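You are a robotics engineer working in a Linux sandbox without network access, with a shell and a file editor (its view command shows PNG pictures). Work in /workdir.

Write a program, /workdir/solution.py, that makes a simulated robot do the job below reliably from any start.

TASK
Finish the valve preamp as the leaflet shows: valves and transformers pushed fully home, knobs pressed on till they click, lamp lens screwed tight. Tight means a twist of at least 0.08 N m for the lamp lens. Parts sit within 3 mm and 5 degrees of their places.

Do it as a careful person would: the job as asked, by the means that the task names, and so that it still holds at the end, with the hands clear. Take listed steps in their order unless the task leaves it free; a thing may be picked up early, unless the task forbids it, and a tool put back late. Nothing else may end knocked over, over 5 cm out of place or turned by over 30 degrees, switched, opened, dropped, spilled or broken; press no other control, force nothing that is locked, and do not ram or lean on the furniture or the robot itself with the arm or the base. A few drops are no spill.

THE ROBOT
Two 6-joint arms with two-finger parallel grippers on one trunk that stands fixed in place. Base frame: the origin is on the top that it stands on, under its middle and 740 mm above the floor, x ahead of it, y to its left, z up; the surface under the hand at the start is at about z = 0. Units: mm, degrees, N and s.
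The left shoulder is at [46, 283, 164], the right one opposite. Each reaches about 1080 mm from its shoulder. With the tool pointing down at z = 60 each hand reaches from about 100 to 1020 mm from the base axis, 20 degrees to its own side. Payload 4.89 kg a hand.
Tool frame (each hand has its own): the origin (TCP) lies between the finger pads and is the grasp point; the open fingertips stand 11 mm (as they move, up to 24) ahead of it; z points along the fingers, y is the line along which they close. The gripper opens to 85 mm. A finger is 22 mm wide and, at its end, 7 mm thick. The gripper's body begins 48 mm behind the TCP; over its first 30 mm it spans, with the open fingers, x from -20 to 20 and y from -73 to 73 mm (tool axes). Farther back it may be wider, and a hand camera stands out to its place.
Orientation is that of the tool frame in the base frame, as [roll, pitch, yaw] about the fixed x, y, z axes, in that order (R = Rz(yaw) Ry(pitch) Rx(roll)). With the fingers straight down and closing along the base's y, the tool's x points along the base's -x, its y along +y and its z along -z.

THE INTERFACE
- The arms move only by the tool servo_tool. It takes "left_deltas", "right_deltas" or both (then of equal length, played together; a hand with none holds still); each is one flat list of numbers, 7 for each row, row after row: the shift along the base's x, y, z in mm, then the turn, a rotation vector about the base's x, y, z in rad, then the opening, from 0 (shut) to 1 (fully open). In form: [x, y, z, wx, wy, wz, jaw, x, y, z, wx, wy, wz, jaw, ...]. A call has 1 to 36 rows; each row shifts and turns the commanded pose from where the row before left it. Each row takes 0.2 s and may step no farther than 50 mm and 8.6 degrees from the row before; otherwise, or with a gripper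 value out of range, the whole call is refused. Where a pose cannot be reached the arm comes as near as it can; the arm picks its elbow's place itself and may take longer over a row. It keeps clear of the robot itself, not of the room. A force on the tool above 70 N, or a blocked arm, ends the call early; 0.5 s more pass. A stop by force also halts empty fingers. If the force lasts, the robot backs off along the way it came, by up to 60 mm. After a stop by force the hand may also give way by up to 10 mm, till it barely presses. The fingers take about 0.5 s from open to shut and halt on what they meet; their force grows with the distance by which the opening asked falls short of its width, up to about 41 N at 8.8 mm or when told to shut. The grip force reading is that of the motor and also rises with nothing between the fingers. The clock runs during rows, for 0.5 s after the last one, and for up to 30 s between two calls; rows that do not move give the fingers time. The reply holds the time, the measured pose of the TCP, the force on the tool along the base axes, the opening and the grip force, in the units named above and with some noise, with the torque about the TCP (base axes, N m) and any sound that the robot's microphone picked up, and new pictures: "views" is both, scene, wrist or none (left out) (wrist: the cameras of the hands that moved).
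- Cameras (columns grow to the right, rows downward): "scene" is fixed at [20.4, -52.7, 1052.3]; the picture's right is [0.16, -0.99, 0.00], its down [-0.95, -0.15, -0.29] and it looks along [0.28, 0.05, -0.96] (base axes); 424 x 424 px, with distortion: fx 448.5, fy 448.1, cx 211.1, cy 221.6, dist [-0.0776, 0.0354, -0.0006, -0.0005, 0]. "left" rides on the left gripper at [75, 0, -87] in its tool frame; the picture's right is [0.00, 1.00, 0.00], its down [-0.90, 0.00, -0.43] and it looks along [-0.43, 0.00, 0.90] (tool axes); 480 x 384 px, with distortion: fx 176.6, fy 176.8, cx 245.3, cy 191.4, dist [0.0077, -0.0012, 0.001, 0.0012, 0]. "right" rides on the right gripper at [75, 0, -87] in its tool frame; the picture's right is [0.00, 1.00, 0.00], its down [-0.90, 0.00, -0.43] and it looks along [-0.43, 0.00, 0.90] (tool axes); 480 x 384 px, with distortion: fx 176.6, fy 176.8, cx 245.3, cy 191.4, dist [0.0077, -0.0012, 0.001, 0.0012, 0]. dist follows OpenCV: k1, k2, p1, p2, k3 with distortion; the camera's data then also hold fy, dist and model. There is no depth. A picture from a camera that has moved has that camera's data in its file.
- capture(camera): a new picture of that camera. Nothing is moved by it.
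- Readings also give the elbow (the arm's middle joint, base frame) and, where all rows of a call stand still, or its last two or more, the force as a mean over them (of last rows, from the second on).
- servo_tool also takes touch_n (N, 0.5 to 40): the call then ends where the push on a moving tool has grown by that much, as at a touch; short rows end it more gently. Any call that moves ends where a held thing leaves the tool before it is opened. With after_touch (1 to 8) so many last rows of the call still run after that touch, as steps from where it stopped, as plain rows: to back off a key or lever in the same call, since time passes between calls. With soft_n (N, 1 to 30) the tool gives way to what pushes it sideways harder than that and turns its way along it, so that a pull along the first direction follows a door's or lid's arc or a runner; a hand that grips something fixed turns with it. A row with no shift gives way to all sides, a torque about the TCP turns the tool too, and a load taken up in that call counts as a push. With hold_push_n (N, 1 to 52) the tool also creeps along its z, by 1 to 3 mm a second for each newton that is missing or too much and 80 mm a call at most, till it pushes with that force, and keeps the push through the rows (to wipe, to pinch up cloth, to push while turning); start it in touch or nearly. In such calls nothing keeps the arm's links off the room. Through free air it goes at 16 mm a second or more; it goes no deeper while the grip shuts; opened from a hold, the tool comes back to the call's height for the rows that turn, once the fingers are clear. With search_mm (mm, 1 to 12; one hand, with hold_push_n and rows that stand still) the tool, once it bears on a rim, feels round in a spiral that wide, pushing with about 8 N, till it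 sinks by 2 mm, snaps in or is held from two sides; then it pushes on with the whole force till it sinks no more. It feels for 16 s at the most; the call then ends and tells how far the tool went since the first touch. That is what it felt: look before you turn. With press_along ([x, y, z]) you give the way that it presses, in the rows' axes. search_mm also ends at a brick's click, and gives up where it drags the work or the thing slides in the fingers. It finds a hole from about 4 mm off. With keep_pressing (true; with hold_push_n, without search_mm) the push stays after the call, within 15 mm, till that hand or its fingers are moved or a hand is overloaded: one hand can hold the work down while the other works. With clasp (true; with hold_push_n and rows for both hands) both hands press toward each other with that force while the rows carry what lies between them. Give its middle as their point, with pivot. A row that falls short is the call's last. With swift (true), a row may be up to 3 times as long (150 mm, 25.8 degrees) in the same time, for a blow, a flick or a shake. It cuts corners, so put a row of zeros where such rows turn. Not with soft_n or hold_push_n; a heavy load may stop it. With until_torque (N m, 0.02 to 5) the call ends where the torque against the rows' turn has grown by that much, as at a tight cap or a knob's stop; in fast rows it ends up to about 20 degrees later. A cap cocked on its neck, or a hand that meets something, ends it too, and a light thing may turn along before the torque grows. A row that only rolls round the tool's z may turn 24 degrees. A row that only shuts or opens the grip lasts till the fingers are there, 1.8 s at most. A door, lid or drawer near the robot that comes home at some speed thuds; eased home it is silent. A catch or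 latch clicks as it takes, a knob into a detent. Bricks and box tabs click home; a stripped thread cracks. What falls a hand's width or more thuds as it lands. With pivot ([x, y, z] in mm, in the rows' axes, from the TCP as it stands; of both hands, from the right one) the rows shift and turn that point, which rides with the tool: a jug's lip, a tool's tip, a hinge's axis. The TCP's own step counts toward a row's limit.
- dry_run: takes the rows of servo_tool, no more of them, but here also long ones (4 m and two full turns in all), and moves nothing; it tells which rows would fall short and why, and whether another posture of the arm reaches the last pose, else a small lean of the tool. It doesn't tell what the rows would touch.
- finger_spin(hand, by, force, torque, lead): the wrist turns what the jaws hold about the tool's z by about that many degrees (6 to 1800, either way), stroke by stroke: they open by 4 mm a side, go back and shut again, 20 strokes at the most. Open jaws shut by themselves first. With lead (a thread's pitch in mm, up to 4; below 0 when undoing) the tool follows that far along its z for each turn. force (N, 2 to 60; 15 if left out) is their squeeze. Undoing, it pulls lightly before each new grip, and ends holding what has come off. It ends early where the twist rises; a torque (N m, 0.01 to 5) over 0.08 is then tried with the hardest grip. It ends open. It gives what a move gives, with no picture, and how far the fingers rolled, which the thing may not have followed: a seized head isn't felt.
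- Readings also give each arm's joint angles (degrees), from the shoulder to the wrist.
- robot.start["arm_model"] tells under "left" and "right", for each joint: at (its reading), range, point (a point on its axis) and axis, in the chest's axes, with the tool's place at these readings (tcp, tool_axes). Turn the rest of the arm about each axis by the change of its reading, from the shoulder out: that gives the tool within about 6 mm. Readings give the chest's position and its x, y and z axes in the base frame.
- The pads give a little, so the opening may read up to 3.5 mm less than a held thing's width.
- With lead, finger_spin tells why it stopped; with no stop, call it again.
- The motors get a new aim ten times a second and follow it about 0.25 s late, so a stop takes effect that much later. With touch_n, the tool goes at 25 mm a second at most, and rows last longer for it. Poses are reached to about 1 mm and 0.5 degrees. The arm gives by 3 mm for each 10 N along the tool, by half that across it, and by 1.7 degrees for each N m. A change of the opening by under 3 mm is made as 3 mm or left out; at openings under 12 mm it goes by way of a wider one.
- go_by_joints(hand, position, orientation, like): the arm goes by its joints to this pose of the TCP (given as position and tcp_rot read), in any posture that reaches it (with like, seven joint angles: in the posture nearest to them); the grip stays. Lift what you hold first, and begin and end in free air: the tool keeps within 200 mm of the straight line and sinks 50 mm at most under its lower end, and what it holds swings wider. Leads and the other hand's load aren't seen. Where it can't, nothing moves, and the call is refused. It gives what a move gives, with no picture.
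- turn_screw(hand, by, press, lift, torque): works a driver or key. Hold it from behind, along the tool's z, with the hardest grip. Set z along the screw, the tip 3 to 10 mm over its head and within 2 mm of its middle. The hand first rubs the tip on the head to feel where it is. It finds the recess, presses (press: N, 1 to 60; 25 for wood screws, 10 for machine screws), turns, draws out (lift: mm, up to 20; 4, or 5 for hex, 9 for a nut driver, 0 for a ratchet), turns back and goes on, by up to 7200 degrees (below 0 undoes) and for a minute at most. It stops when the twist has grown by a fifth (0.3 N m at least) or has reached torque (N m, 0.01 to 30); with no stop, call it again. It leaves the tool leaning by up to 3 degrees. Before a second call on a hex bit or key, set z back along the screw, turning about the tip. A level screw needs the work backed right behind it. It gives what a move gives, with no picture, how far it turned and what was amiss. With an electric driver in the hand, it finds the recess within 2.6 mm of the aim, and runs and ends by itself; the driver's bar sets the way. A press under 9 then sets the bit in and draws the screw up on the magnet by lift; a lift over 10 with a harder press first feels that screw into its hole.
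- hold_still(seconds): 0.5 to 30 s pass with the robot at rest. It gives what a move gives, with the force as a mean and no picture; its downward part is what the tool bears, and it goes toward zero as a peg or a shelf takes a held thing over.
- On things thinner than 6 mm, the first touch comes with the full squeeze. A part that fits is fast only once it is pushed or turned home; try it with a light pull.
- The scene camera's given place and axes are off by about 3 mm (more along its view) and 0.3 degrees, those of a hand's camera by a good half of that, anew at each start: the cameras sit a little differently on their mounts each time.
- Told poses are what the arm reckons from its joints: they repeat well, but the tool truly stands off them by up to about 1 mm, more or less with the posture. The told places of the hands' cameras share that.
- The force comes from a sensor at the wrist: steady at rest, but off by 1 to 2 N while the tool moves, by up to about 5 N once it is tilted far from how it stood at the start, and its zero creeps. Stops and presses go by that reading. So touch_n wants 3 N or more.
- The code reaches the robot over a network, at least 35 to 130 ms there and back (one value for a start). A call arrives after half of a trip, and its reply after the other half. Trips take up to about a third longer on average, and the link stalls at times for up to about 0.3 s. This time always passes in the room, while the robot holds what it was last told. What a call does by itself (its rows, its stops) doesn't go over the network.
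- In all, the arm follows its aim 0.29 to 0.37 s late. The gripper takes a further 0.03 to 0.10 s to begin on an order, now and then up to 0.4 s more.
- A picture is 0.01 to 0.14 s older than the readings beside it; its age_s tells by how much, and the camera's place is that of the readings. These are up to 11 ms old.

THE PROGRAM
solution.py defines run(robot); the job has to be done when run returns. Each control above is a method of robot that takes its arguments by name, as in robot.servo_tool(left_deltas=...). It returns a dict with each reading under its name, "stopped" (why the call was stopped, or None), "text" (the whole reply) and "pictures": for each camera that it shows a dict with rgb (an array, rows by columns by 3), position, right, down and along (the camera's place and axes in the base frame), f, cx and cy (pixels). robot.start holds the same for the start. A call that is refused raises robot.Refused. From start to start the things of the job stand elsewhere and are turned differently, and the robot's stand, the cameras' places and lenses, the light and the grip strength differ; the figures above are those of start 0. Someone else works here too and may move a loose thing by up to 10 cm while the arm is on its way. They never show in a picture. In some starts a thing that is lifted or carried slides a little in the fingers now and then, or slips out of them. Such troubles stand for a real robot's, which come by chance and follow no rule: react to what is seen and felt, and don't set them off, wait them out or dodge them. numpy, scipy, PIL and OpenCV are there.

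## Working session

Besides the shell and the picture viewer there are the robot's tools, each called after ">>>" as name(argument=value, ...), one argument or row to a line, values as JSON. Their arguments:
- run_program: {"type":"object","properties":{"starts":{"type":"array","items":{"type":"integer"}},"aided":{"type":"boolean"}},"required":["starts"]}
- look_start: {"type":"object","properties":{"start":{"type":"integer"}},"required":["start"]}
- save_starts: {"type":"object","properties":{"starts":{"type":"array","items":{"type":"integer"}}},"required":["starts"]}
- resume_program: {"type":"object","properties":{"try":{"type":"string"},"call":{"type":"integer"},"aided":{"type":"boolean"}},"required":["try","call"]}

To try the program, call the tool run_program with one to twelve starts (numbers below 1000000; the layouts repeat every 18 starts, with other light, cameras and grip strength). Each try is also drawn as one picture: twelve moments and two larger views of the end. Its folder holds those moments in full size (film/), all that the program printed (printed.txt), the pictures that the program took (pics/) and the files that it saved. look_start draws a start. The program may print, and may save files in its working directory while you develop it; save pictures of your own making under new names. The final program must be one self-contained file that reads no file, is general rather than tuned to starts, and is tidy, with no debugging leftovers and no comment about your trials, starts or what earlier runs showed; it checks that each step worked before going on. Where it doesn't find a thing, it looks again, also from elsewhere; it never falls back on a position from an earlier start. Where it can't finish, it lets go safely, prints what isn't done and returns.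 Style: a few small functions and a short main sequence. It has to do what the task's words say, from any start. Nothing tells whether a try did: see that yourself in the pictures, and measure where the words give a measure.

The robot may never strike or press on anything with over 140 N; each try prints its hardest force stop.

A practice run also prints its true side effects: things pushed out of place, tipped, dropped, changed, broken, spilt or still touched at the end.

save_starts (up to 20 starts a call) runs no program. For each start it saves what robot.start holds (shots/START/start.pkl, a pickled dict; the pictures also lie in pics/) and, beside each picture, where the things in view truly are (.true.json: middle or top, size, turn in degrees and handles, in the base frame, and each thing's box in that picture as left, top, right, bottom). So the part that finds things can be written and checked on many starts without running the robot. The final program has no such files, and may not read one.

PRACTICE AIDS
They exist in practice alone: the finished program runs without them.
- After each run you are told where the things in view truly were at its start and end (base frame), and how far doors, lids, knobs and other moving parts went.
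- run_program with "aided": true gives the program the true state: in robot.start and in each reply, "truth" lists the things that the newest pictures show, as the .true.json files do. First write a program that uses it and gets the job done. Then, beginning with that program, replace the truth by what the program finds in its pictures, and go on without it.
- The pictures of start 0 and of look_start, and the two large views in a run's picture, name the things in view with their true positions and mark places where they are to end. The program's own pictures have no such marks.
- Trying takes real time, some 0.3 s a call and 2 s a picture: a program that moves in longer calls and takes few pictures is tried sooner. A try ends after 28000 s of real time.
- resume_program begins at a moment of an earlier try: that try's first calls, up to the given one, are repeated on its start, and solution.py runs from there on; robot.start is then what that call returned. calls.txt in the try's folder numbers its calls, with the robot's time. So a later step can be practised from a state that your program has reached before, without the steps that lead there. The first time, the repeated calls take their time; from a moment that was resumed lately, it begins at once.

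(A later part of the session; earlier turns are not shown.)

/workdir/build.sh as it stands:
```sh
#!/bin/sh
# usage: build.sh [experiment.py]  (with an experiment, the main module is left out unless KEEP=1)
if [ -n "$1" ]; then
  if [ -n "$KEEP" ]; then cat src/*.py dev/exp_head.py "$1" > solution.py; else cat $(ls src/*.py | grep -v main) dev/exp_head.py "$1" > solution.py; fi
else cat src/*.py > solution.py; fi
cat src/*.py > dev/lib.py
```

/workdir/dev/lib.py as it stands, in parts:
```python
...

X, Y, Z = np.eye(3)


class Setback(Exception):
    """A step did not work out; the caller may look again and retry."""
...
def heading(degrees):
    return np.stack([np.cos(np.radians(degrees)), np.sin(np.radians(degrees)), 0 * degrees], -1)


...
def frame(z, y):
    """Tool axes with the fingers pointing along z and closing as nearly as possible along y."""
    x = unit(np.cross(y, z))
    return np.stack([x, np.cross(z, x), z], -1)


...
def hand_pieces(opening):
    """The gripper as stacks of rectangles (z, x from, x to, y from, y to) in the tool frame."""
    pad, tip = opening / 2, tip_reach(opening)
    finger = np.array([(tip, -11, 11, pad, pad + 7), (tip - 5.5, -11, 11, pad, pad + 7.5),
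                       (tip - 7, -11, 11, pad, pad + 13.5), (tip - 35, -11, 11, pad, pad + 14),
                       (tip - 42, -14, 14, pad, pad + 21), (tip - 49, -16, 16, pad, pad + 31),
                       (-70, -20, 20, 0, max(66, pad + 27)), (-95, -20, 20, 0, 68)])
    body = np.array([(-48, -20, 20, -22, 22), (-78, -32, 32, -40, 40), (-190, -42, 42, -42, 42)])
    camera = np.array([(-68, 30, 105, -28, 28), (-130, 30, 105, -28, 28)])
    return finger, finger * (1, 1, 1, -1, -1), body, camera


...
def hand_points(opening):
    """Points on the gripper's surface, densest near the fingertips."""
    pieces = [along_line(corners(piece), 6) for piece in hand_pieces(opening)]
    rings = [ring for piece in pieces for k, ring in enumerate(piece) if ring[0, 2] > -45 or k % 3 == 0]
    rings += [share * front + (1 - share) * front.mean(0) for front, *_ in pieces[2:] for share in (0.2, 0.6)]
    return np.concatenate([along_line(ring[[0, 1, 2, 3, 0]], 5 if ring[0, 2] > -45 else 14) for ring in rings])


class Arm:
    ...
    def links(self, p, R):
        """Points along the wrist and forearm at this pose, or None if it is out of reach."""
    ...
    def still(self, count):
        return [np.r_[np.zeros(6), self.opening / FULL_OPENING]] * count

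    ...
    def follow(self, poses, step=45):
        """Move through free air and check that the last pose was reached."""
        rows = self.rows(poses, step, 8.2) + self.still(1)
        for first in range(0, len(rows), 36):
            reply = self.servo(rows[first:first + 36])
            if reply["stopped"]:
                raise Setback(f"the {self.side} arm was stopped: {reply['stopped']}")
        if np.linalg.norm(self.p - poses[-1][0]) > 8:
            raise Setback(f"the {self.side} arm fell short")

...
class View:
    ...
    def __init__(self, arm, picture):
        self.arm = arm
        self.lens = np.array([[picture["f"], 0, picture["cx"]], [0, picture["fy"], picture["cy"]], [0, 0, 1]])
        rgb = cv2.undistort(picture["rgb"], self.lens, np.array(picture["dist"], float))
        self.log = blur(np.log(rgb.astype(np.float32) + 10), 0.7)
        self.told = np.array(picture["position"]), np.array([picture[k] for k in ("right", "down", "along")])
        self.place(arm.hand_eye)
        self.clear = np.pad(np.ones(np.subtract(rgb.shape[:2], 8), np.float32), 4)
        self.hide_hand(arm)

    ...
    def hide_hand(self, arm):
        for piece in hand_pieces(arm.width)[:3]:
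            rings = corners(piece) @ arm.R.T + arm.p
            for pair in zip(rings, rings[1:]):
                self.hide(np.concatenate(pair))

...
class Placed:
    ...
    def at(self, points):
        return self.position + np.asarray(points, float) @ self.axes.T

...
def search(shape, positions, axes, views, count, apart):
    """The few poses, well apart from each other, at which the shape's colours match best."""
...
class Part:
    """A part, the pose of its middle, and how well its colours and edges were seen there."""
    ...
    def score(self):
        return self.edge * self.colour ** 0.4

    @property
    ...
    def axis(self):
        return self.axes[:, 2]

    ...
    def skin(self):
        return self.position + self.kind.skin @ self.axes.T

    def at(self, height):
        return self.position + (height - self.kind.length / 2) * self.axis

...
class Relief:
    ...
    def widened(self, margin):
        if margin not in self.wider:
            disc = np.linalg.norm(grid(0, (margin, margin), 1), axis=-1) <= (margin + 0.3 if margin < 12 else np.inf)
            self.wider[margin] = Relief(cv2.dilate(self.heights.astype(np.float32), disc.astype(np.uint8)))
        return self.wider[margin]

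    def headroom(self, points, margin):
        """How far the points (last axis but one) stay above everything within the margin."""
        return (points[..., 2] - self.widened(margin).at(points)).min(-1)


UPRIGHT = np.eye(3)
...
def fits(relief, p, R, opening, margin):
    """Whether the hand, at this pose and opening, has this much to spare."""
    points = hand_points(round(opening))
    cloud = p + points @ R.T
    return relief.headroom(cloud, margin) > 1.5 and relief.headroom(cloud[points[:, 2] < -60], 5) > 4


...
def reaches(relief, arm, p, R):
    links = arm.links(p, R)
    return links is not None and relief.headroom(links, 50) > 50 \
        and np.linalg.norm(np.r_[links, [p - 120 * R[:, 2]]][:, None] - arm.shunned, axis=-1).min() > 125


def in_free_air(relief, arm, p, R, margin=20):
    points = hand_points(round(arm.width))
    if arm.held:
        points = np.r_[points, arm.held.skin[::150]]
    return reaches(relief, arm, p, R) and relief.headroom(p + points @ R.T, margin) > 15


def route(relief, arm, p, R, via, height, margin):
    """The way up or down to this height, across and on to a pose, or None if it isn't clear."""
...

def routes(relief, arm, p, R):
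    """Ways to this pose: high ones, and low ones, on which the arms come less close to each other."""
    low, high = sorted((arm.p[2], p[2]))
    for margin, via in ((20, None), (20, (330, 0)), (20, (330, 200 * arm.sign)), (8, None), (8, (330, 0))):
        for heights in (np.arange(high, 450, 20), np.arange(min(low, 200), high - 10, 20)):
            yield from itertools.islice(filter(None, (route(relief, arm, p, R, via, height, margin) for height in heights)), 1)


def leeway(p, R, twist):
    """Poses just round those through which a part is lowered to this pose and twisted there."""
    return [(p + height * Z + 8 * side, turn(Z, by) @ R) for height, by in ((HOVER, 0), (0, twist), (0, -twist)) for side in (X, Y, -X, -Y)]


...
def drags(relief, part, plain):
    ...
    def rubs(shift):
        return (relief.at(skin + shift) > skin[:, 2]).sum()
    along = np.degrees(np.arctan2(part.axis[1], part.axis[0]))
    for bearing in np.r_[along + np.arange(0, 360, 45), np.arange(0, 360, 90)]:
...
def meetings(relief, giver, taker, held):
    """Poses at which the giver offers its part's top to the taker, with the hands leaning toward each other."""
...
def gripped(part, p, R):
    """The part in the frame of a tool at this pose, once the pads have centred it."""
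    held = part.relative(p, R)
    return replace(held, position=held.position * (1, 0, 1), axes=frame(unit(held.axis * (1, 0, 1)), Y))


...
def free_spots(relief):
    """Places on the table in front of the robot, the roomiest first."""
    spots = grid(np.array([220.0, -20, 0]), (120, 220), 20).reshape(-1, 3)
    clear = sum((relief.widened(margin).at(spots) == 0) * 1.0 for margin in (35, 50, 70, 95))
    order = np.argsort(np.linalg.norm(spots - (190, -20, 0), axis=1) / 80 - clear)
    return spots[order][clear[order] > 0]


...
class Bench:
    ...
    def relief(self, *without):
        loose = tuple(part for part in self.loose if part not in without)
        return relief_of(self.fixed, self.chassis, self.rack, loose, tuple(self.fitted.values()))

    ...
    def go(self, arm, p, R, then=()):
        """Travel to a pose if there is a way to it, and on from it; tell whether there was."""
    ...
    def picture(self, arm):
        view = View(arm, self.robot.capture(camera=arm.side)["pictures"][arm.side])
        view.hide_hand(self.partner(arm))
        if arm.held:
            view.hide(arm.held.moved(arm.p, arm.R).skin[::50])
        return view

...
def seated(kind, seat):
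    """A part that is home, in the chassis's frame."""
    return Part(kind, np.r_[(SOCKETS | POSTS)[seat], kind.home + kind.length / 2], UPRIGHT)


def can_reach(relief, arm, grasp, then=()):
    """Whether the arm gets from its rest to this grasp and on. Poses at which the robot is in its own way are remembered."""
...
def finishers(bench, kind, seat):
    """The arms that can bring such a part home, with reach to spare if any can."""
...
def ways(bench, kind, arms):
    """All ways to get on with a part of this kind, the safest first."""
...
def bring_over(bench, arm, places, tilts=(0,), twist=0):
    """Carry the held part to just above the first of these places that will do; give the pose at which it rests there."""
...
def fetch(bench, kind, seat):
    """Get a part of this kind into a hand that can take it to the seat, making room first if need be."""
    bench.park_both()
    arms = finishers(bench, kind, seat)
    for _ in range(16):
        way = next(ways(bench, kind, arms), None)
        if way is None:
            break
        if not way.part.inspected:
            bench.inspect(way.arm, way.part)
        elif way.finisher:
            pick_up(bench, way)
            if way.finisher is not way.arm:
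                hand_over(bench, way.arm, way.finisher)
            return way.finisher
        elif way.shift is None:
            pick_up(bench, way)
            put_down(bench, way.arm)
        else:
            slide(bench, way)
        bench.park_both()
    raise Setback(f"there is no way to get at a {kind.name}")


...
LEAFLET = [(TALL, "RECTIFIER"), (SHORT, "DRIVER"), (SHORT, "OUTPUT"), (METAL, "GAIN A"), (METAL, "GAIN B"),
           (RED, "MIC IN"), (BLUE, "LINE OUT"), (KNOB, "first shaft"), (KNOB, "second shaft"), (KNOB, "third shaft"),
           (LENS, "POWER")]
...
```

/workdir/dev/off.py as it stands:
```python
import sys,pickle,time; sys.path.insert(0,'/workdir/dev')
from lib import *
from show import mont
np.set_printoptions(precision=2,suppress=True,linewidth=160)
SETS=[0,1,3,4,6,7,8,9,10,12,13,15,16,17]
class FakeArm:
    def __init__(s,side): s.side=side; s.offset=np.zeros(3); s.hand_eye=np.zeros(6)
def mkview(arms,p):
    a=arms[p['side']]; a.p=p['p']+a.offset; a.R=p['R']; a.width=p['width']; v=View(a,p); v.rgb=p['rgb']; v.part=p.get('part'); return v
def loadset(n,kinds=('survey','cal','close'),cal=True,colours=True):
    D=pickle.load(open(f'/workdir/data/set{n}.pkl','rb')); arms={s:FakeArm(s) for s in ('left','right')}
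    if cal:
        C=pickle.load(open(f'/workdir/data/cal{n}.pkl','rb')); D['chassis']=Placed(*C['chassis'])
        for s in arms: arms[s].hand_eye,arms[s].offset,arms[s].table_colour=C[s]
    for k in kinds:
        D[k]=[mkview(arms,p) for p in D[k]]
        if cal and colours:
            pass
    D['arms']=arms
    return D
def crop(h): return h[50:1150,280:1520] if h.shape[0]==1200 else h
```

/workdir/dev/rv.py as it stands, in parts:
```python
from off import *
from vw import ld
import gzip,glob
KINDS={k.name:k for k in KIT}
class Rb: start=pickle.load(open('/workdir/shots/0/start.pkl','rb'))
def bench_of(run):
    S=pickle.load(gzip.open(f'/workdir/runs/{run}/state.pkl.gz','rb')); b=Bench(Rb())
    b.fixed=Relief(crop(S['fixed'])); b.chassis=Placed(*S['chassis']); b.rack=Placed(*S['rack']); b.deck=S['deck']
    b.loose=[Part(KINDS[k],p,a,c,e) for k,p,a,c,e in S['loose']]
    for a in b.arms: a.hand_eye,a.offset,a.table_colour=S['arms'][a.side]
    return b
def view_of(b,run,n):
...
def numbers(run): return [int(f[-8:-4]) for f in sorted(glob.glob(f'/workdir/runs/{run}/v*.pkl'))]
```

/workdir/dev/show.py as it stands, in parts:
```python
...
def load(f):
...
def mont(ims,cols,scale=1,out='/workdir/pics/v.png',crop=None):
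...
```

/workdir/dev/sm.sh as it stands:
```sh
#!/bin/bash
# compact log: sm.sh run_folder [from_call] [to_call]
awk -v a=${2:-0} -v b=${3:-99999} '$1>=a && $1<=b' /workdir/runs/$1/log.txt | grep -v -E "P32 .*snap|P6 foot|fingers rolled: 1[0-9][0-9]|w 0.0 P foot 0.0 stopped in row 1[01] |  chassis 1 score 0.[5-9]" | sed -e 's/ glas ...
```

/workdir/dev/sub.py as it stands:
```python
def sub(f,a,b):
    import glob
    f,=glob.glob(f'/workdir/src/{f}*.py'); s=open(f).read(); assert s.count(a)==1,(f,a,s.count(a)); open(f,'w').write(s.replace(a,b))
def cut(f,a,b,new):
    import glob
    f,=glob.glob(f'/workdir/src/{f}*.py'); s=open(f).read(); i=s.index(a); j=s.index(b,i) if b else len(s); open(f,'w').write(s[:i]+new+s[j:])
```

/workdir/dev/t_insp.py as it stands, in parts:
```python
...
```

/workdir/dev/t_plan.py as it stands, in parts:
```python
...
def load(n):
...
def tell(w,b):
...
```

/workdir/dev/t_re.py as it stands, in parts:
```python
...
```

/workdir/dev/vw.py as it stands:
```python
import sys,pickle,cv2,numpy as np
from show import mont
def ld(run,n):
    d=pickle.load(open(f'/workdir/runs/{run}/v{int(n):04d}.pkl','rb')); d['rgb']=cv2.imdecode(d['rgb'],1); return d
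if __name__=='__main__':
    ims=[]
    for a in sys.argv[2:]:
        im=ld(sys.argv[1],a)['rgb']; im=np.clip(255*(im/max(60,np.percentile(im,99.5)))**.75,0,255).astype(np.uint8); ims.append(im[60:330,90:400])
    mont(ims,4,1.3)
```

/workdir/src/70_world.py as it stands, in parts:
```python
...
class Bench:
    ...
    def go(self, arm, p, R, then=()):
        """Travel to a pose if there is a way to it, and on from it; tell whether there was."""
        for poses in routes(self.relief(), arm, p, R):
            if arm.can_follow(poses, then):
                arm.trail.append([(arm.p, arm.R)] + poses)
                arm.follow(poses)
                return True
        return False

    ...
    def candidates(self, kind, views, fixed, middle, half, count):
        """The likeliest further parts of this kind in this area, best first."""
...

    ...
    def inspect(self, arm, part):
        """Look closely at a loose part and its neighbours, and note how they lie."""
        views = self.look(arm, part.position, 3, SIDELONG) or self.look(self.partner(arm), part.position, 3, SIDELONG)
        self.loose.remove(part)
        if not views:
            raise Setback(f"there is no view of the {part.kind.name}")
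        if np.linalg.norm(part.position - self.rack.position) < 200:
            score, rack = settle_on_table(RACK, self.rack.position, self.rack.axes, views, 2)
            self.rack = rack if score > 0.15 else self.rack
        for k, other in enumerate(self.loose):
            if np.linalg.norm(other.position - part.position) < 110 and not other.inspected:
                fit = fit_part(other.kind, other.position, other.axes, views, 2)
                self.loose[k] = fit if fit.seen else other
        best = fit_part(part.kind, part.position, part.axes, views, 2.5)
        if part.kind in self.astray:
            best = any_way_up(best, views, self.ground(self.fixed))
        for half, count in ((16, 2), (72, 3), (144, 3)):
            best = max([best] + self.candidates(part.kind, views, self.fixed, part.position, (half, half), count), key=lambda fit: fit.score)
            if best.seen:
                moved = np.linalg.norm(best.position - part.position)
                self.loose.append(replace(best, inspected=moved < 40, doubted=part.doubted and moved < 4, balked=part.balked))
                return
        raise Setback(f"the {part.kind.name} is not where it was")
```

```bash
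cd /workdir; cat > dev/t_stats.py <<'E'
import re,glob,collections,numpy as np
S=collections.defaultdict(list)
for f in sorted(glob.glob('/workdir/runs/0[23]*/log.txt')):
    for l in open(f):
        m=re.search(r'inspect . (.{4,5})\((.*?)\) ax\((.*?)\) c([\d.]+) e([\d.]+) moved \((.*?)\) err\((.*?)\) tilt(\d+)',l)
        if m:
            k,p,ax,c,e,mv,err,t=m.groups(); c,e=float(c),float(e); err=np.linalg.norm([float(x) for x in err.split()]); az=abs(float(ax.split()[2]))
            S[k,'up' if az>.75 else 'ly','ok' if err<5 else 'BAD'].append((round(e*c**.4,2),c,e,f.split('/')[3],round(err)))
for k in sorted(S):
    v=sorted(S[k],reverse=k[2]=='BAD'); print(k,len(v),'med',v[len(v)//2][0],[x[:3] if k[2]=='ok' else x for x in v[:5]])
E
python dev/t_stats.py; dev/sm.sh 036_start53 | grep -A40 "===== metal valve GAIN A" | grep -v RECOVER | head -60 | cut -c1-260
```

```text
('blue ', 'ly', 'ok') 20 med 0.51 [(0.45, 0.62, 0.55), (0.47, 0.58, 0.58), (0.47, 0.66, 0.55), (0.48, 0.66, 0.57), (0.49, 0.61, 0.6)]
('blue ', 'up', 'ok') 1 med 0.42 [(0.42, 0.56, 0.53)]
('knob', 'up', 'ok') 107 med 0.33 [(0.21, 0.31, 0.34), (0.22, 0.41, 0.32), (0.23, 0.32, 0.37), (0.23, 0.43, 0.32), (0.23, 0.46, 0.32)]
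('lamp ', 'up', 'ok') 15 med 0.4 [(0.37, 0.37, 0.55), (0.38, 0.37, 0.56), (0.39, 0.35, 0.6), (0.4, 0.33, 0.62), (0.4, 0.34, 0.61)]
('metal', 'ly', 'ok') 58 med 0.41 [(0.32, 0.44, 0.45), (0.32, 0.49, 0.43), (0.32, 0.59, 0.4), (0.34, 0.49, 0.45), (0.35, 0.59, 0.43)]
('metal', 'up', 'ok') 4 med 0.35 [(0.31, 0.52, 0.4), (0.32, 0.51, 0.42), (0.35, 0.54, 0.45), (0.36, 0.55, 0.46)]
('red t', 'ly', 'BAD') 1 med 0.2 [(0.2, 0.27, 0.33, '022_start7', 136)]
('red t', 'ly', 'ok') 90 med 0.46 [(0.39, 0.49, 0.52), (0.39, 0.5, 0.52), (0.41, 0.5, 0.54), (0.42, 0.48, 0.57), (0.42, 0.53, 0.54)]
('red t', 'up', 'ok') 2 med 0.34 [(0.33, 0.25, 0.58), (0.34, 0.26, 0.58)]
('short', 'ly', 'BAD') 8 med 0.2 [(0.23, 0.39, 0.33, '036_start42', 37), (0.22, 0.33, 0.34, '036_start42', 29), (0.21, 0.36, 0.31, '036_start42', 34), (0.2, 0.35, 0.31, '036_start42', 34), (0.2, 0.35, 0.3, '036_start42', 38)]
('short', 'ly', 'ok') 77 med 0.35 [(0.24, 0.31, 0.38), (0.24, 0.51, 0.32), (0.25, 0.34, 0.38), (0.25, 0.47, 0.34), (0.27, 0.43, 0.38)]
('short', 'up', 'ok') 1 med 0.22 [(0.22, 0.22, 0.4)]
('tall ', 'ly', 'ok') 7 med 0.36 [(0.3, 0.52, 0.39), (0.36, 0.58, 0.45), (0.36, 0.58, 0.45), (0.36, 0.61, 0.44), (0.38, 0.54, 0.48)]
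('tall ', 'up', 'ok') 22 med 0.24 [(0.22, 0.25, 0.39), (0.23, 0.25, 0.4), (0.23, 0.26, 0.39), (0.23, 0.26, 0.39), (0.23, 0.26, 0.4)]
 391  840 ===== metal valve GAIN A real 721 dry 5 MB 358 cpu 70
 409  876 inspect l metal(108 55 14) ax(-0.25 -0.96 -0.13) c0.61 e0.51 moved (0.4 -0.0 0.1) err(-0.5 0.5 -1.6) tilt95
 413  892 WAY l metal(108 55 14) ax(-0.25 -0.96 -0.13) c0.61 e0.51 room8 lean7 at16 open46 fin r
 422  915  last look (-0.2 0.1 0.0) c0.52 e0.42 err(-0.5 0.5 -1.6) tilt95
 425  922  take l w 31.6 of 31.6 miss (-0.0 0.3 -0.6) F (-0.4 1.0 0.9) held (-17.1 0.0 15.0) (-1.00 0.00 0.00)
 438  948  take r w 25.7 of 25.4 miss (0.8 0.7 1.3) F (0.3 1.8 1.0) held (1.0 -0.0 31.8) (-0.00 -0.00 -1.00)
 450  977  seat r roll 45 w 25.4 err(-0.9 0.3 6.8) tilt1
 455  988  hole at (0.0 0.2 17.8) tool (-0.1 0.1 -17.8) dips 2 (20.8 17.8)
 457  993    r (341.4 340.5 111.0) F (-0.9 -0.8 8.0) w 25.7 P8 foot 46.4 
 466 1007    r (340.6 339.8 129.9) F (-0.3 0.9 1.1) w 0.0 P foot 0.0 stopped in row 9 (right hand): touch
 468 1012  HOME 
 468 1012 ===== metal valve GAIN B real 840 dry 5 MB 358 cpu 74
 488 1053 inspect l metal(607 -62 15) ax(0.87 0.48 -0.10) c0.59 e0.40 moved (-1.0 0.2 1.3) err(-1.2 0.2 -1.0) tilt95
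 493 1074 WAY r metal(607 -62 15) ax(0.87 0.48 -0.10) c0.59 e0.40 room5 lean13 at20 open46 fin l
 501 1086  last look (0.2 -0.3 -0.0) c0.62 e0.43 err(-1.2 0.2 -1.0) tilt95
 504 1093  take r w 31.6 of 31.6 miss (-0.2 0.4 0.3) F (0.3 1.2 0.1) held (-13.0 -0.0 15.8) (-1.00 0.00 0.00)
 509 1100    r (598.5 -69.8 209.3) F (0.2 1.4 -0.3) w 0.0 P foot 196.2 stopped in row 5 (right hand): the held thing left the tool
 509 1100 !!! SETBACK the metal valve slipped out of the right hand 
 588 1206  chassis 24 score 0.69 ('(-0.2 -0.3 0.0)', 'gap 0.4')
 588 1206 stock chassis (348.9 304.8 -0.1) 0.06 rack (368.2 4.5 0.0) off (-1.2 -0.6 -1.4) 6 blu(260 39 21); red(122 -85 17); lam(193 169 10); kno(525 -89 10); kno(484 118
 588 1206 ===== metal valve GAIN B real 986 dry 5 MB 358 cpu 98
 593 1238 !!! SETBACK there is no way to get at a metal valve 
 669 1343  chassis 24 score 0.63 ('(-0.0 0.1 0.0)', 'gap 0.5')
 669 1343 stock chassis (348.9 304.8 -0.1) 0.06 rack (368.4 4.4 0.0) off (-1.2 -0.6 -1.4) 6 blu(261 39 20); red(121 -86 17); lam(193 169 10); kno(483 118 10); kno(525 -90
 669 1343 ===== metal valve GAIN B real 1087 dry 5 MB 358 cpu 120
 674 1379 !!! SETBACK there is no way to get at a metal valve 
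 750 1485  chassis 24 score 0.66 ('(-0.1 -0.3 0.0)', 'gap 0.4')
 750 1485 stock chassis (348.9 304.8 -0.1) 0.06 rack (368.8 4.3 0.0) off (-1.2 -0.6 -1.4) 6 blu(261 39 21); red(122 -86 17); lam(193 169 10); kno(483 118 10); kno(525 -90
 750 1485 ===== metal valve GAIN B real 1190 dry 5 MB 358 cpu 142
 755 1519 !!! SETBACK there is no way to get at a metal valve 
 831 1625  chassis 24 score 0.69 ('(-0.3 -0.3 0.0)', 'gap 0.4')
 831 1625 stock chassis (348.9 304.8 -0.1) 0.06 rack (368.3 4.5 0.0) off (-1.2 -0.6 -1.4) 6 blu(260 39 22); red(122 -85 17); lam(193 169 10); kno(483 118 10); kno(525 -89
 831 1625 ===== metal valve GAIN B real 1300 dry 5 MB 358 cpu 169
 836 1663 !!! SETBACK there is no way to get at a metal valve 
 912 1769  chassis 24 score 0.64 ('(-0.2 0.2 0.0)', 'gap 0.4')
 912 1769 stock chassis (348.9 304.8 -0.1) 0.06 rack (368.5 4.3 0.0) off (-1.2 -0.6 -1.4) 6 blu(261 39 21); red(121 -86 17); lam(193 170 10); kno(483 118 10); kno(525 -90
```

```bash
cd /workdir/dev; python - <<'E'
from rv import *
run='036_start53'; N=[n for n in numbers(run) if 509<n<=588]
for n in N:
    d=ld(run,n); t=[(x['centre'],x.get('tilt'),x.get('yaw')) for x in d['truth'] if x['name']=='metal valve' and x['centre'][2]<60]
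    if t: print(n,d['side'],d['p'].round(),t)
print([ (x['name'],x['centre']) for x in ld(run,N[1])['truth'] if 'leaf' in x['name']])
E
python t_re.py 036_start53 588 4 | head -20 | cut -c1-400
```

```text
514 right [ 507. -313.  289.] [([678.0, 43.0, 19.0], 95, 54.0)]
517 right [ 507. -172.  290.] [([678.0, 43.0, 19.0], 95, 54.0)]
520 right [506. -33. 290.] [([678.0, 43.0, 19.0], 95, 54.0)]
523 right [466. -90. 290.] [([678.0, 43.0, 19.0], 95, 54.0)]
526 right [ 465. -230.  290.] [([678.0, 43.0, 19.0], 95, 54.0)]
529 right [ 465. -370.  291.] [([678.0, 43.0, 19.0], 95, 54.0)]
532 right [ 325. -370.  290.] [([678.0, 43.0, 19.0], 95, 54.0)]
535 right [ 325. -230.  290.] [([678.0, 43.0, 19.0], 95, 54.0)]
538 right [325. -90. 289.] [([678.0, 43.0, 19.0], 95, 54.0)]
541 right [185. -90. 290.] [([678.0, 43.0, 19.0], 95, 54.0)]
544 right [ 185. -230.  290.] [([678.0, 43.0, 19.0], 95, 54.0)]
547 right [ 105. -161.  290.] [([678.0, 43.0, 19.0], 95, 54.0)]
555 left [509. 312. 292.] [([678.0, 43.0, 19.0], 95, 54.0)]
558 left [508. 174. 292.] [([678.0, 43.0, 19.0], 95, 54.0)]
561 left [508.  33. 291.] [([678.0, 43.0, 19.0], 95, 54.0)]
564 left [466.  91. 291.] [([678.0, 43.0, 19.0], 95, 54.0)]
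567 left [466. 231. 291.] [([678.0, 43.0, 19.0], 95, 54.0)]
570 left [467. 370. 292.] [([678.0, 43.0, 19.0], 95, 54.0)]
573 left [326. 371. 291.] [([678.0, 43.0, 19.0], 95, 54.0)]
576 left [327. 231. 291.] [([678.0, 43.0, 19.0], 95, 54.0)]
579 left [325.  90. 291.] [([678.0, 43.0, 19.0], 95, 54.0)]
582 left [186.  90. 291.] [([678.0, 43.0, 19.0], 95, 54.0)]
585 left [186. 230. 292.] [([678.0, 43.0, 19.0], 95, 54.0)]
588 left [107. 161. 292.] [([678.0, 43.0, 19.0], 95, 54.0)]
[('leaflet', [634.0, -400.0, 133.0])]
blue transformer [([260.0, 39.0, 21.0], [-0.1, -1.0, 0.0], np.float64(0.66), np.float64(0.64), np.float64(0.54)), ([254.0, 22.0, 27.0], [0.8, 0.6, 0.3], np.float64(0.34), np.float64(0.46), np.float64(0.3)), ([244.0, 34.0, 23.0], [1.0, 0.1, -0.2], np.float64(0.32), np.float64(0.43), np.float64(0.27))]
red transformer [([122.0, -85.0, 17.0], [0.8, 0.6, 0.0], np.float64(0.53), np.float64(0.69), np.float64(0.53)), ([121.0, -87.0, 22.0], [0.7, 0.7, -0.0], np.float64(0.5), np.float64(0.66), np.float64(0.5)), ([135.0, -89.0, 17.0], [-0.5, 0.9, 0.1], np.float64(0.28), np.float64(0.58), np.float64(0.35)), ([132.0, -77.0, 12.0], [-0.8, -0.6, 0.1], np.float64(0.18), np.float64(0.63), np.float64(0.32)), (
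metal valve [([463.0, -179.0, 18.0], [-0.2, 0.2, 1.0], np.float64(0.45), np.float64(0.49), np.float64(0.35)), ([470.0, -183.0, 15.0], [-0.1, 0.2, -1.0], np.float64(0.46), np.float64(0.47), np.float64(0.34))]
lamp lens [([193.0, 169.0, 10.0], [0.0, 0.0, 1.0], np.float64(0.34), np.float64(0.56), np.float64(0.37))]
knob [([525.0, -89.0, 10.0], [0.0, 0.0, 1.0], np.float64(0.6), np.float64(0.43), np.float64(0.35)), ([484.0, 118.0, 10.0], [0.0, 0.0, 1.0], np.float64(0.57), np.float64(0.43), np.float64(0.35)), ([206.0, 13.0, 10.0], [0.0, 0.0, 1.0], np.float64(0.55), np.float64(0.4), np.float64(0.31)), ([493.0, -279.0, 13.0], [-1.0, -0.1, -0.1], np.float64(0.21), np.float64(0.38), np.float64(0.2)), ([492.0, -249.
71.2944815158844 [('blue transformer', array([260.,  39.,  21.])), ('red transformer', array([122., -85.,  17.])), ('metal valve', array([ 463., -179.,   18.])), ('lamp lens', array([193., 169.,  10.])), ('knob', array([525., -89.,  10.])), ('knob', array([484., 118.,  10.])), ('knob', array([206.,  13.,  10.]))]
```

```bash
cd /workdir; for f in runs/0[23]*/log.txt; do if grep -q "slipped" $f; then echo "== $f"; grep -B4 -A8 "SETBACK.*slipped" $f | grep -E " take |left the tool|slipped|inspect" | head -5 | cut -c1-150; fi; done 2>/dev/null | tail -70; for s in 43 44 47; do grep -c SETBACK runs/036_start$s/log.txt; done
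```

```text
== runs/022_start7/log.txt
1099 1733  take l w 34.5 of 34.6 miss (0.3 -0.4 0.8) F (-0.3 0.0 -0.3) held (2.9 0.0 16.1) (-1.00 -0.00 0.00)
1104 1741    l (351.5 -163.4 125.2) F (0.8 0.3 0.2) w 0.0 P foot 106.2 stopped in row 15 (left hand): the held thing left the tool
1104 1741 !!! SETBACK the red transformer slipped out of the left hand
1150 1802 inspect l red t(267 67 23) ax(0.87 -0.49 -0.06) c0.27 e0.33 moved (146.4 -73.1 -2.1) err(-75.2 -102.8 -48.4) tilt0
== runs/029_start2/log.txt
 693 1304  take l w 34.3 of 34.1 miss (0.3 0.5 0.5) F (0.3 0.3 0.2) held (-35.4 -0.0 25.2) (0.97 0.00 -0.26)
 696 1308    l (216.9 -158.8 118.3) F (0.0 0.6 0.2) w 0.0 P foot 106.9 stopped in row 5 (left hand): the held thing left the tool
 696 1308 !!! SETBACK the blue transformer slipped out of the left hand 
== runs/029_start4/log.txt
1209 1759  take r w 20.7 of 21.5 miss (0.2 -1.1 -0.3) F (0.3 0.2 1.4) held (1.0 -0.0 19.5) (0.01 -0.00 -1.00)
1213 1772    r (160.9 40.8 74.2) F (0.4 0.3 1.2) w 0.0 P foot 45.2 stopped in row 7 (right hand): the held thing left the tool
1213 1772 !!! SETBACK the knob slipped out of the right hand 
1322 1927 inspect l knob(203 -61 10) ax(0.00 0.00 1.00) c0.61 e0.36 moved (0.0 -0.6 0.0) err(-0.2 0.4 0.0) tilt0
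== runs/036_start43/log.txt
 964 2002  take r w 20.3 of 21.2 miss (-0.3 -0.0 -0.2) F (1.5 0.2 0.1) held (-0.3 0.0 18.9) (0.26 0.00 -0.97)
 965 2004    r (485.9 125.2 62.5) F (1.2 0.1 -0.5) w 0.0 P foot 34.1 stopped in row 7 (right hand): the held thing left the tool
 965 2004 !!! SETBACK the lamp lens slipped out of the right hand 
1061 2167 inspect r lamp (495 133 10) ax(0.00 0.00 1.00) c0.38 e0.61 moved (1.1 0.3 0.0) err(1.4 0.0 0.0) tilt0
== runs/036_start44/log.txt
 317  671  take r w 31.5 of 31.6 miss (0.6 0.4 -0.6) F (0.7 0.5 -0.9) held (-16.7 -0.0 15.3) (-1.00 0.00 0.01)
 318  673    r (115.4 -188.8 66.3) F (0.2 0.1 -1.3) w 0.0 P foot 52.7 stopped in row 7 (right hand): the held thing left the tool
 318  673 !!! SETBACK the short glass valve slipped out of the right hand 
 413  838 inspect r short(108 -218 15) ax(0.79 -0.61 -0.05) c0.63 e0.44 moved (-1.5 -0.1 0.2) err(-0.5 0.2 -1.4) tilt92
 428  868  take r w 31.5 of 31.6 miss (0.6 0.1 0.3) F (0.0 0.1 2.0) held (-16.6 -0.0 16.0) (-1.00 0.00 0.00)
== runs/036_start47/log.txt
 695 1425  take l w 34.3 of 34.5 miss (0.2 0.1 0.2) F (0.2 0.2 1.0) held (18.2 -0.0 19.5) (-1.00 -0.00 -0.00)
 696 1427    l (426.2 -217.6 77.7) F (0.6 0.5 1.1) w 0.0 P foot 57.5 stopped in row 8 (left hand): the held thing left the tool
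 696 1427 !!! SETBACK the blue transformer slipped out of the left hand 
 797 1607 inspect l blue (420 -241 17) ax(0.99 0.13 -0.01) c0.62 e0.63 moved (-0.7 -0.7 -0.9) err(-0.9 0.6 -0.5) tilt90
 815 1658  take l w 34.3 of 34.6 miss (0.6 0.3 -0.0) F (0.1 0.9 0.4) held (6.5 -0.0 15.3) (-1.00 0.00 -0.00)
== runs/036_start53/log.txt
 504 1093  take r w 31.6 of 31.6 miss (-0.2 0.4 0.3) F (0.3 1.2 0.1) held (-13.0 -0.0 15.8) (-1.00 0.00 0.00)
 509 1100    r (598.5 -69.8 209.3) F (0.2 1.4 -0.3) w 0.0 P foot 196.2 stopped in row 5 (right hand): the held thing left the tool
 509 1100 !!! SETBACK the metal valve slipped out of the right hand 
2
1
1
```

```bash
cd /workdir/dev; python - <<'E'
from vw import *
ims=[]
for n in (517,520,561,558):
    im=ld('036_start53',n)['rgb']; ims.append(np.clip(255*(im/max(60,np.percentile(im,99.5)))**.75,0,255).astype(np.uint8))
mont(ims,2,1.4)
E
```

```text
(no output)
```

View /workdir/pics/v.png

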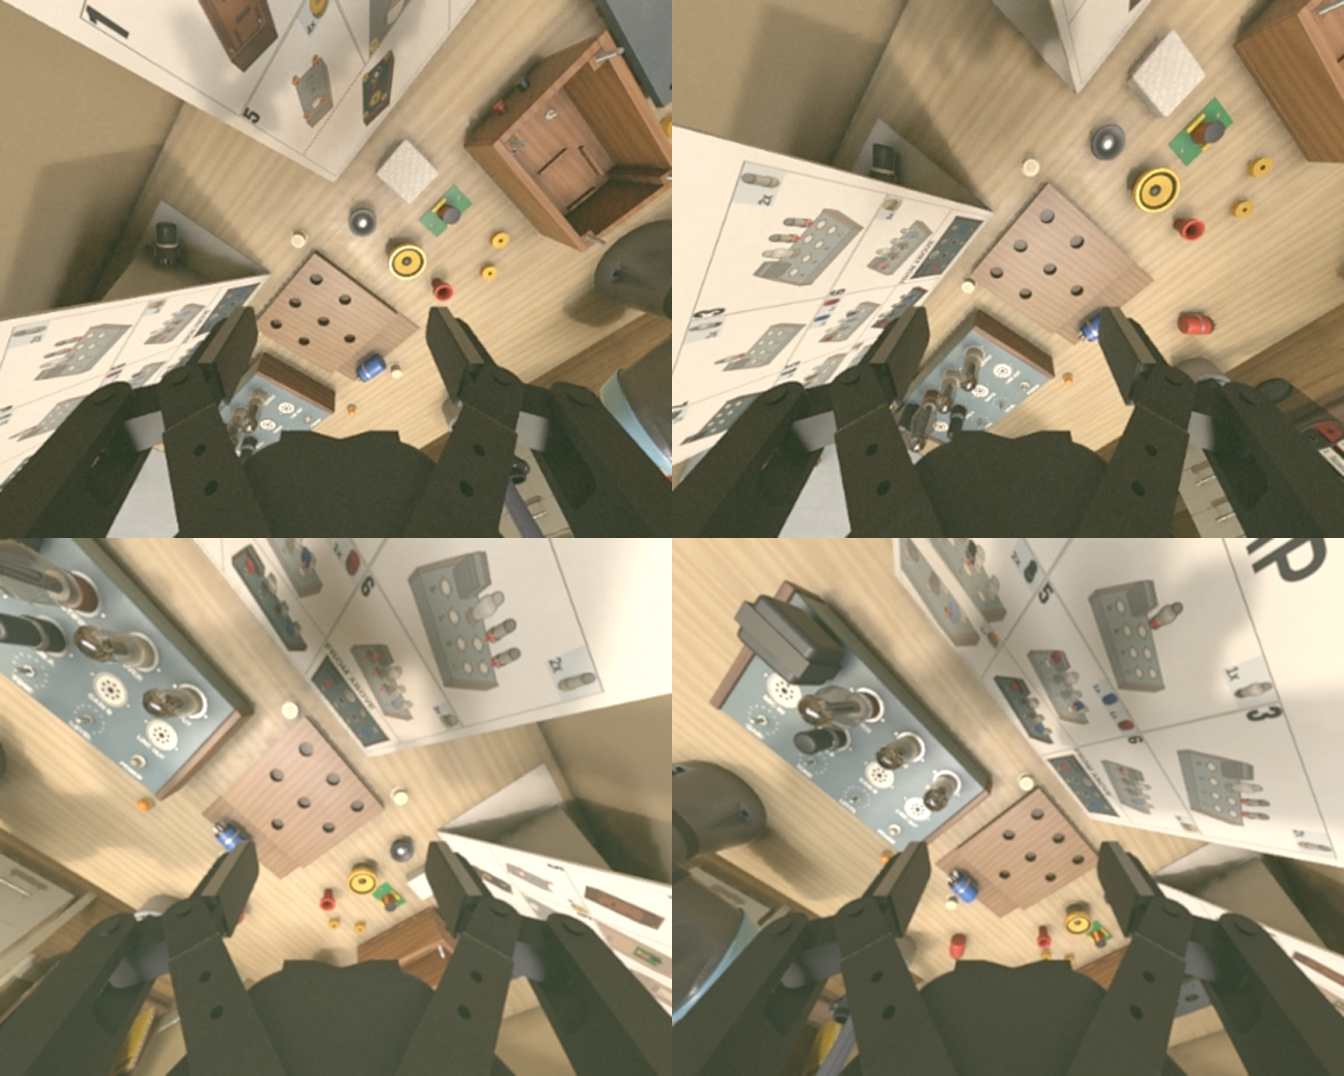

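```bash
cd /workdir; dev/sm.sh 036_start43 | grep -A32 "===== lamp" | grep -v -E "RECOVER|fingers rolled|any way" | head -40 | cut -c1-190; for s in 41 43 44 45 47 53; do echo "-- $s: $(grep 'hole at' runs/036_start$s/log.txt | sed -E 's/.*hole at \(([^ ]+) ([^ ]+) .*dips ([0-9]+).*/\1,\2:\3/' | tr '\n' ' ')"; grep -E "P48|P32" runs/036_start$s/log.txt | grep -v snap | cut -c1-150; done
```

```text
 897 1867 ===== lamp lens POWER real 1506 dry 20 MB 358 cpu 110
 914 1895 inspect r lamp (484 130 10)  c0.36 e0.62 moved (0.3 -0.2 0.0) err(1.3 -0.2 0.0) tilt0
 918 1906 WAY r lamp (484 130 10)  c0.36 e0.62 room8 lean15 at29 open35 carry
 927 1925  last look (-0.2 -0.7 0.0) c0.43 e0.56 err(1.3 -0.2 0.0) tilt0
 928 1928    r (477.7 129.7 48.9) F (0.8 -0.6 -0.5) w 35.2 P foot 0.0 stopped in row 7 (right hand): touch
 931 1931 !!! SETBACK the lamp lens did not come into the right hand 
 931 1931 ===== lamp lens POWER real 1554 dry 20 MB 358 cpu 113
 950 1971 inspect r lamp (484 130 10)  c0.34 e0.61 moved (-0.1 -0.0 0.0) err(1.1 -0.3 0.0) tilt0
 953 1982 WAY r lamp (484 130 10)  c0.34 e0.61 room5 lean15 at28 open28 carry
 961 1996  last look (-1.0 -1.1 0.0) c0.42 e0.57 err(1.1 -0.3 0.0) tilt0
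 964 2002  take r w 20.3 of 21.2 miss (-0.3 -0.0 -0.2) F (1.5 0.2 0.1) held (-0.3 0.0 18.9) (0.26 0.00 -0.97)
 965 2004    r (485.9 125.2 62.5) F (1.2 0.1 -0.5) w 0.0 P foot 34.1 stopped in row 7 (right hand): the held thing left the tool
 965 2004 !!! SETBACK the lamp lens slipped out of the right hand 
1045 2116  chassis 24 score 0.49 ('(-0.5 -0.1 0.0)', 'gap 0.7')
1045 2116 stock chassis (350.3 205.2 0.1) 0.12 rack (370.2 -95.1 0.0) off (0.5 0.5 -0.5) 1 lam(494 133 10)
1045 2116 ===== lamp lens POWER real 1710 dry 20 MB 358 cpu 133
1061 2167 inspect r lamp (495 133 10)  c0.38 e0.61 moved (1.1 0.3 0.0) err(1.4 0.0 0.0) tilt0
1065 2182 WAY r lamp (495 133 10)  c0.38 e0.61 room5 lean0 at28 open28 fin r
1073 2196  last look (-0.2 -0.9 0.0) c0.34 e0.52 err(1.4 0.0 0.0) tilt0
1076 2202  take r w 22.1 of 21.2 miss (0.4 -1.0 -0.2) F (1.5 0.5 -0.1) held (1.1 -0.0 17.6) (-0.00 -0.00 -1.00)
1083 2213  seat r roll 7 w 22.1 err(0.5 -0.2 0.0) tilt0
1088 2227  hole at (-0.5 0.3 4.9) tool (0.1 0.6 -4.9) dips 2 (8.1 4.9)
1111 2364  HOME 
1113 2370 end real 1989
-- 41: 0.1,0.2:2 0.1,0.2:2 -0.7,-0.3:2 0.4,-0.6:2 -1.3,-0.4:4 -0.1,-0.1:2 -0.3,0.4:2 -0.4,0.4:2 0.6,-0.8:2 0.3,-0.1:2 -0.3,0.0:2 
-- 43: -0.4,-0.1:2 -0.5,-0.2:2 -0.6,-0.9:4 -0.4,0.0:2 0.1,0.2:2 0.8,-0.3:2 -0.3,0.3:2 -0.3,0.5:2 -0.1,0.5:2 -0.5,-0.2:2 -0.5,0.3:2 
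-- 44: 3.2,-2.6:14 -0.1,-0.5:2 0.2,-0.2:2 -0.2,-0.4:2 0.1,-0.5:2 0.2,-0.4:2 0.1,-0.8:2 -0.1,-0.2:2 0.3,-0.8:2 1.7,-0.7:2 0.1,-1.5:2 
-- 45: -0.1,0.0:2 -0.2,0.1:2 -0.4,-0.4:2 -0.2,-0.2:2 -0.7,-0.6:2 -1.1,0.3:2 -0.5,-0.2:2 -0.5,-0.3:2 -0.7,-0.7:2 -1.0,-0.4:2 -0.4,-0.8:2 
-- 47: -0.0,-0.6:2 0.3,-0.4:2 -0.3,-0.6:2 -0.1,-0.5:2 -0.3,-0.2:2 -0.8,-0.4:2 0.5,-1.0:7 -0.5,-1.1:2 -0.4,-1.3:2 1.0,-1.1:2 0.5,-1.3:2 
-- 53: 0.3,0.1:2 -0.1,-1.0:3 0.3,-0.7:2 0.0,0.2:2 
```

```bash
cd /workdir/dev; python - <<'E'
from t_insp import *
b=bench_of('036_start43'); d=ld('036_start43',927); print(d['p'],d['R'].round(2),d['width'])
b.fitted={s:seated(k,s) for k,s in LEAFLET[:10]}; b.loose=[]
print([ (x['name'],x['centre']) for x in d['truth'] if 'leaf' in x['name']])
p=np.array([477.7,129.7,48.9]); R=d['R']; pts=hand_points(35); cl=p+pts@R.T; rel=b.relief()
for m in (8,12,16,20,30,40):
    h=cl[:,2]-rel.widened(m).at(cl); k=h.argmin(); print(m,h[k].round(),pts[k],cl[k])
a=b.arms[0]; l=a.links(p,R); print(l.round(),(l[:,2]-rel.widened(50).at(l)).round())
x=np.arange(520,720,20); print([(int(i),float(rel.at(np.array([i,130.,0])))) for i in x])
E
grep -E "^ *92[5-9] " ../runs/036_start43/log.txt | cut -c1-250
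```

```text
[474.1 129.7  65.1] [[ 0.97 -0.    0.26]
 [-0.   -1.    0.  ]
 [ 0.26 -0.   -0.97]] 35.2
[('leaflet', [634.0, 90.0, 133.0])]
8 8.0 [-33.05  26.81 -89.79] [422.51 102.68 126.98]
12 -4.0 [-30.29  37.43 -73.71] [429.34  92.1  112.14]
16 -8.0 [-30.29  37.43 -73.71] [429.34  92.1  112.14]
20 -14.0 [-25.14  29.71 -60.86] [437.64  99.84 101.08]
30 -35.0 [-20. -66. -70.] [440.32 195.52 111.56]
40 -61.0 [-17.5  -55.06 -42.33] [449.89 184.66  85.44]
[[ 415.  129.  283.]
 [ 390.  104.  276.]
 [ 365.   78.  269.]
 [ 340.   53.  262.]
 [ 315.   28.  255.]
 [ 330.   43.  260.]
 [ 346.   59.  264.]
 [ 370.   36.  264.]
 [ 394.   12.  264.]
 [ 417.  -12.  264.]
 [ 441.  -35.  264.]
 [ 420.  -57.  289.]
 [ 399.  -78.  314.]
 [ 378.  -99.  339.]
 [ 356. -121.  364.]
 [ 335. -142.  389.]
 [ 314. -164.  414.]
 [ 293. -185.  439.]
 [ 272. -206.  464.]
 [ 250. -228.  490.]
 [ 229. -249.  515.]] [161. 154. 147. 156. 201. 154. 145. 159. 210. 244. 244. 269. 294. 319. 344. 369. 394. 419. 444. 426. 515.]
[(520, 0.0), (540, 8.03125), (560, 41.8125), (580, 76.8125), (600, 111.8125), (620, 145.625), (640, 180.5), (660, 215.5), (680, 249.375), (700, 265.0)]
 927 1925  last look (-0.2 -0.7 0.0) c0.43 e0.56 err(1.3 -0.2 0.0) tilt0
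 928 1928    r (477.7 129.7 48.9) F (0.8 -0.6 -0.5) w 35.2 P foot 0.0 stopped in row 7 (right hand): touch
```

```bash
cd /workdir/dev; python - <<'E'
from sub import *
sub('10','''    body = np.array([(-48, -20, 20, -22, 22), (-78, -32, 32, -40, 40), (-190, -42, 42, -42, 42)])
''','''    palm = np.array([(-48, -20, 20, -22, 22), (-78, -32, 32, -40, 40)])
    body = np.array([(-78, -42, 42, -42, 42), (-190, -42, 42, -42, 42)])
''')
sub('10','finger * (1, 1, 1, -1, -1), body, camera','finger * (1, 1, 1, -1, -1), palm, body, camera')
sub('20','hand_pieces(arm.width)[:3]','hand_pieces(arm.width)[:4]')
sub('10','''        """Move through free air and check that the last pose was reached."""
        rows = self.rows(poses, step, 8.2) + self.still(1)
''','''        """Move through free air, gently if a part is held, and check that the last pose was reached."""
        rows = (self.rows(poses, min(step, 20), 5) if self.held else self.rows(poses, step, 8.2)) + self.still(1)
''')
sub('60','''        return (relief.at(skin + shift) > skin[:, 2]).sum()
''','''        return (np.min([relief.at(skin + shift + 2 * side) for side in SIDES], 0) > skin[:, 2]).sum()
''')
sub('60','for side in (X, Y, -X, -Y)]','for side in SIDES]')
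sub('00','X, Y, Z = np.eye(3)\n','X, Y, Z = np.eye(3)\nSIDES = (X, Y, -X, -Y)\n')
sub('60','''    return reaches(relief, arm, p, R) and relief.headroom(p + points @ R.T, margin) > 15
''','''    cloud = p + points @ R.T
    return cloud[:, 2].min() > 38 and reaches(relief, arm, p, R) and relief.headroom(cloud, margin) > 15
''')
cut('60','def routes(','def leeway','''def routes(relief, arm, p, R):
    """Ways to this pose: high ones, and low ones, on which the arms come less close to each other."""
    low, high = sorted((arm.p[2], p[2]))
    for margin, via in ((20, None), (20, (330, 0)), (20, (330, 200 * arm.sign)), (8, None), (8, (330, 0))):
        for heights in (np.arange(high, 450, 20), np.arange(min(low, 200), high - 10, 20)):
            yield from itertools.islice(filter(None, (route(relief, arm, p, R, via, height, margin) for height in heights)), 1)


''')
sub('70','''        for poses in routes(self.relief(), arm, p, R):
''','''        found = routes(self.relief(), arm, p, R)
        for poses in sorted(found, key=lambda poses: poses[0][0][2] // 50) if arm.held else found:      # parts are carried low
''')
sub('40','''        return self.edge * self.colour ** 0.4
''','''        return self.edge * self.colour ** 0.4 * (1.35 if self.kind.pins and self.standing else 1)      # upright, it shows less
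''')
cut('70','        for half, count in ((16, 2)','        raise Setback(f"the {part.kind.name} is not where','''        for half, count in ((16, 2), (72, 3), (144, 3)):
            best = max([best] + self.candidates(part.kind, views, self.fixed, part.position, (half, half), count), key=lambda fit: fit.score)
            if best.seen and best.score > 1.35 * part.kind.faintest:
                break
        if not best.seen:
            raise Setback(f"the {part.kind.name} is not where it was")
        moved = np.linalg.norm(best.position - part.position)
        self.loose.append(replace(best, inspected=moved < 40, doubted=part.doubted and moved < 4, balked=part.balked))
''')
sub('70','''
        raise Setback(f"the {part.kind.name} is not where it was")


# ''','''


# ''') if False else None
sub('80','''    raise Setback(f"there is no way to get at a {kind.name}")''','''    bench.loose = [part for part in bench.loose if part.kind is not kind]      # so that they are looked for afresh
    raise Setback(f"there is no way to get at a {kind.name}")''')
E
tail -22 ../src/70_world.py
```

```text
        self.loose.remove(part)
        if not views:
            raise Setback(f"there is no view of the {part.kind.name}")
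        if np.linalg.norm(part.position - self.rack.position) < 200:
            score, rack = settle_on_table(RACK, self.rack.position, self.rack.axes, views, 2)
            self.rack = rack if score > 0.15 else self.rack
        for k, other in enumerate(self.loose):
            if np.linalg.norm(other.position - part.position) < 110 and not other.inspected:
                fit = fit_part(other.kind, other.position, other.axes, views, 2)
                self.loose[k] = fit if fit.seen else other
        best = fit_part(part.kind, part.position, part.axes, views, 2.5)
        if part.kind in self.astray:
            best = any_way_up(best, views, self.ground(self.fixed))
        for half, count in ((16, 2), (72, 3), (144, 3)):
            best = max([best] + self.candidates(part.kind, views, self.fixed, part.position, (half, half), count), key=lambda fit: fit.score)
            if best.seen and best.score > 1.35 * part.kind.faintest:
                break
        if not best.seen:
            raise Setback(f"the {part.kind.name} is not where it was")
        moved = np.linalg.norm(best.position - part.position)
        self.loose.append(replace(best, inspected=moved < 40, doubted=part.doubted and moved < 4, balked=part.balked))
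        raise Setback(f"the {part.kind.name} is not where it was")
```

```bash
cd /workdir/dev; python - <<'E'
from sub import *
sub('20','''np.array(picture["dist"], float))
''','''np.array(picture["dist"], float))[:312]      # below, there is only the hand
''')
E
cd ..; ./build.sh; cd dev; cat > t_rand.py <<'E'
from t_plan import *
def solve(b,kind,seat,log):
    for k in range(8):
        for a in b.arms: a.held=None; a.width=85; a.p,a.R=a.rest
        fin=finishers(b,kind,seat); w=next(ways(b,kind,fin),None)
        if w is None: return 'NOWAY'
        log.append(tell(w,b)); b.loose.remove(w.part); a=w.arm; a.p,a.R=w.grasp.p+40*Z,w.grasp.R; a.width=w.grasp.width
        if w.shift is not None: b.loose.append(w.part.moved(.9*w.shift)); continue
        a.held=gripped(w.part,w.grasp.p,w.grasp.R)
        if w.finisher is None:
            try: p,R=bring_over(b,a,free_spots(b.relief())[:40:4],(90,-90,75,-75,60,-60,105,-105,120,-120,0) if w.part.kind.pins else (0,))
            except Setback: return 'NOPUT'
            b.loose.append(a.held.moved(p,R)); continue
        f=w.finisher
        if f is not a:
            g=next((g for pose,g in itertools.islice(meetings(b.relief(),a,f,a.held),0,40,5) if can_reach(b.relief(),f,g) and b.go(a,*pose)),None)
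            if g is None: return 'NOMEET'
        return 'ok'
    return 'LOOP'
rnd=np.random.default_rng(int(sys.argv[1])); res=[]
for it in range(int(sys.argv[2])):
    n=int(rnd.integers(18)); b=load(n); nf=int(rnd.integers(11)); kind,seat=LEAFLET[nf]
    for k,s in LEAFLET[:nf]:
        b.fitted[s]=seated(k,s); b.loose.remove(next(p for p in b.loose if p.kind is k))
    same=[p for p in b.loose if p.kind is kind]; old=same[rnd.integers(len(same))]; b.loose=[p for p in b.loose if p.kind is not kind]; rel=b.relief()
    for _ in range(300):
        xy=old.position+rnd.uniform(20,110)*heading(rnd.uniform(0,360)); g=float(rel.at(xy))
        ax=frame(heading(rnd.uniform(0,360)),Z) if kind.pins else UPRIGHT
        part=Part(kind,np.r_[xy[:2],g+(kind.radius if kind.pins else 10)],ax); u=rel.at(part.skin[::7])
        if g in(0,20) and xy[0]>30 and np.ptp(u)<1 and (g==0 or np.linalg.norm(xy-b.rack.position)<160): break
    else: continue
    b.loose.append(part); log=[]; t=time.time(); r=solve(b,kind,seat,log); res.append(r)
    if r!='ok' or len(log)>3: print(r,n,nf,kind.name,part.position.round(),part.axis.round(2),'chassis',b.chassis.position[:2].round(),log[-4:],'%ds'%(time.time()-t),flush=True)
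print(len(res),{r:res.count(r) for r in set(res)})
E
(timeout 560 python t_rand.py 1 130 > /tmp/p1.txt 2>&1 & timeout 560 python t_rand.py 2 130 > /tmp/p2.txt 2>&1; wait); cat /tmp/p1.txt /tmp/p2.txt | cut -c1-300
```

```text
NOWAY 7 10 lamp lens [464. 224.  10.] [0. 0. 1.] chassis [350. 205.] [] 1s
130 {'NOWAY': 1, 'ok': 129}
NOWAY 14 4 metal valve [ 691. -250.   16.] [0.95 0.32 0.  ] chassis [350. 206.] [] 1s
130 {'ok': 129, 'NOWAY': 1}
```

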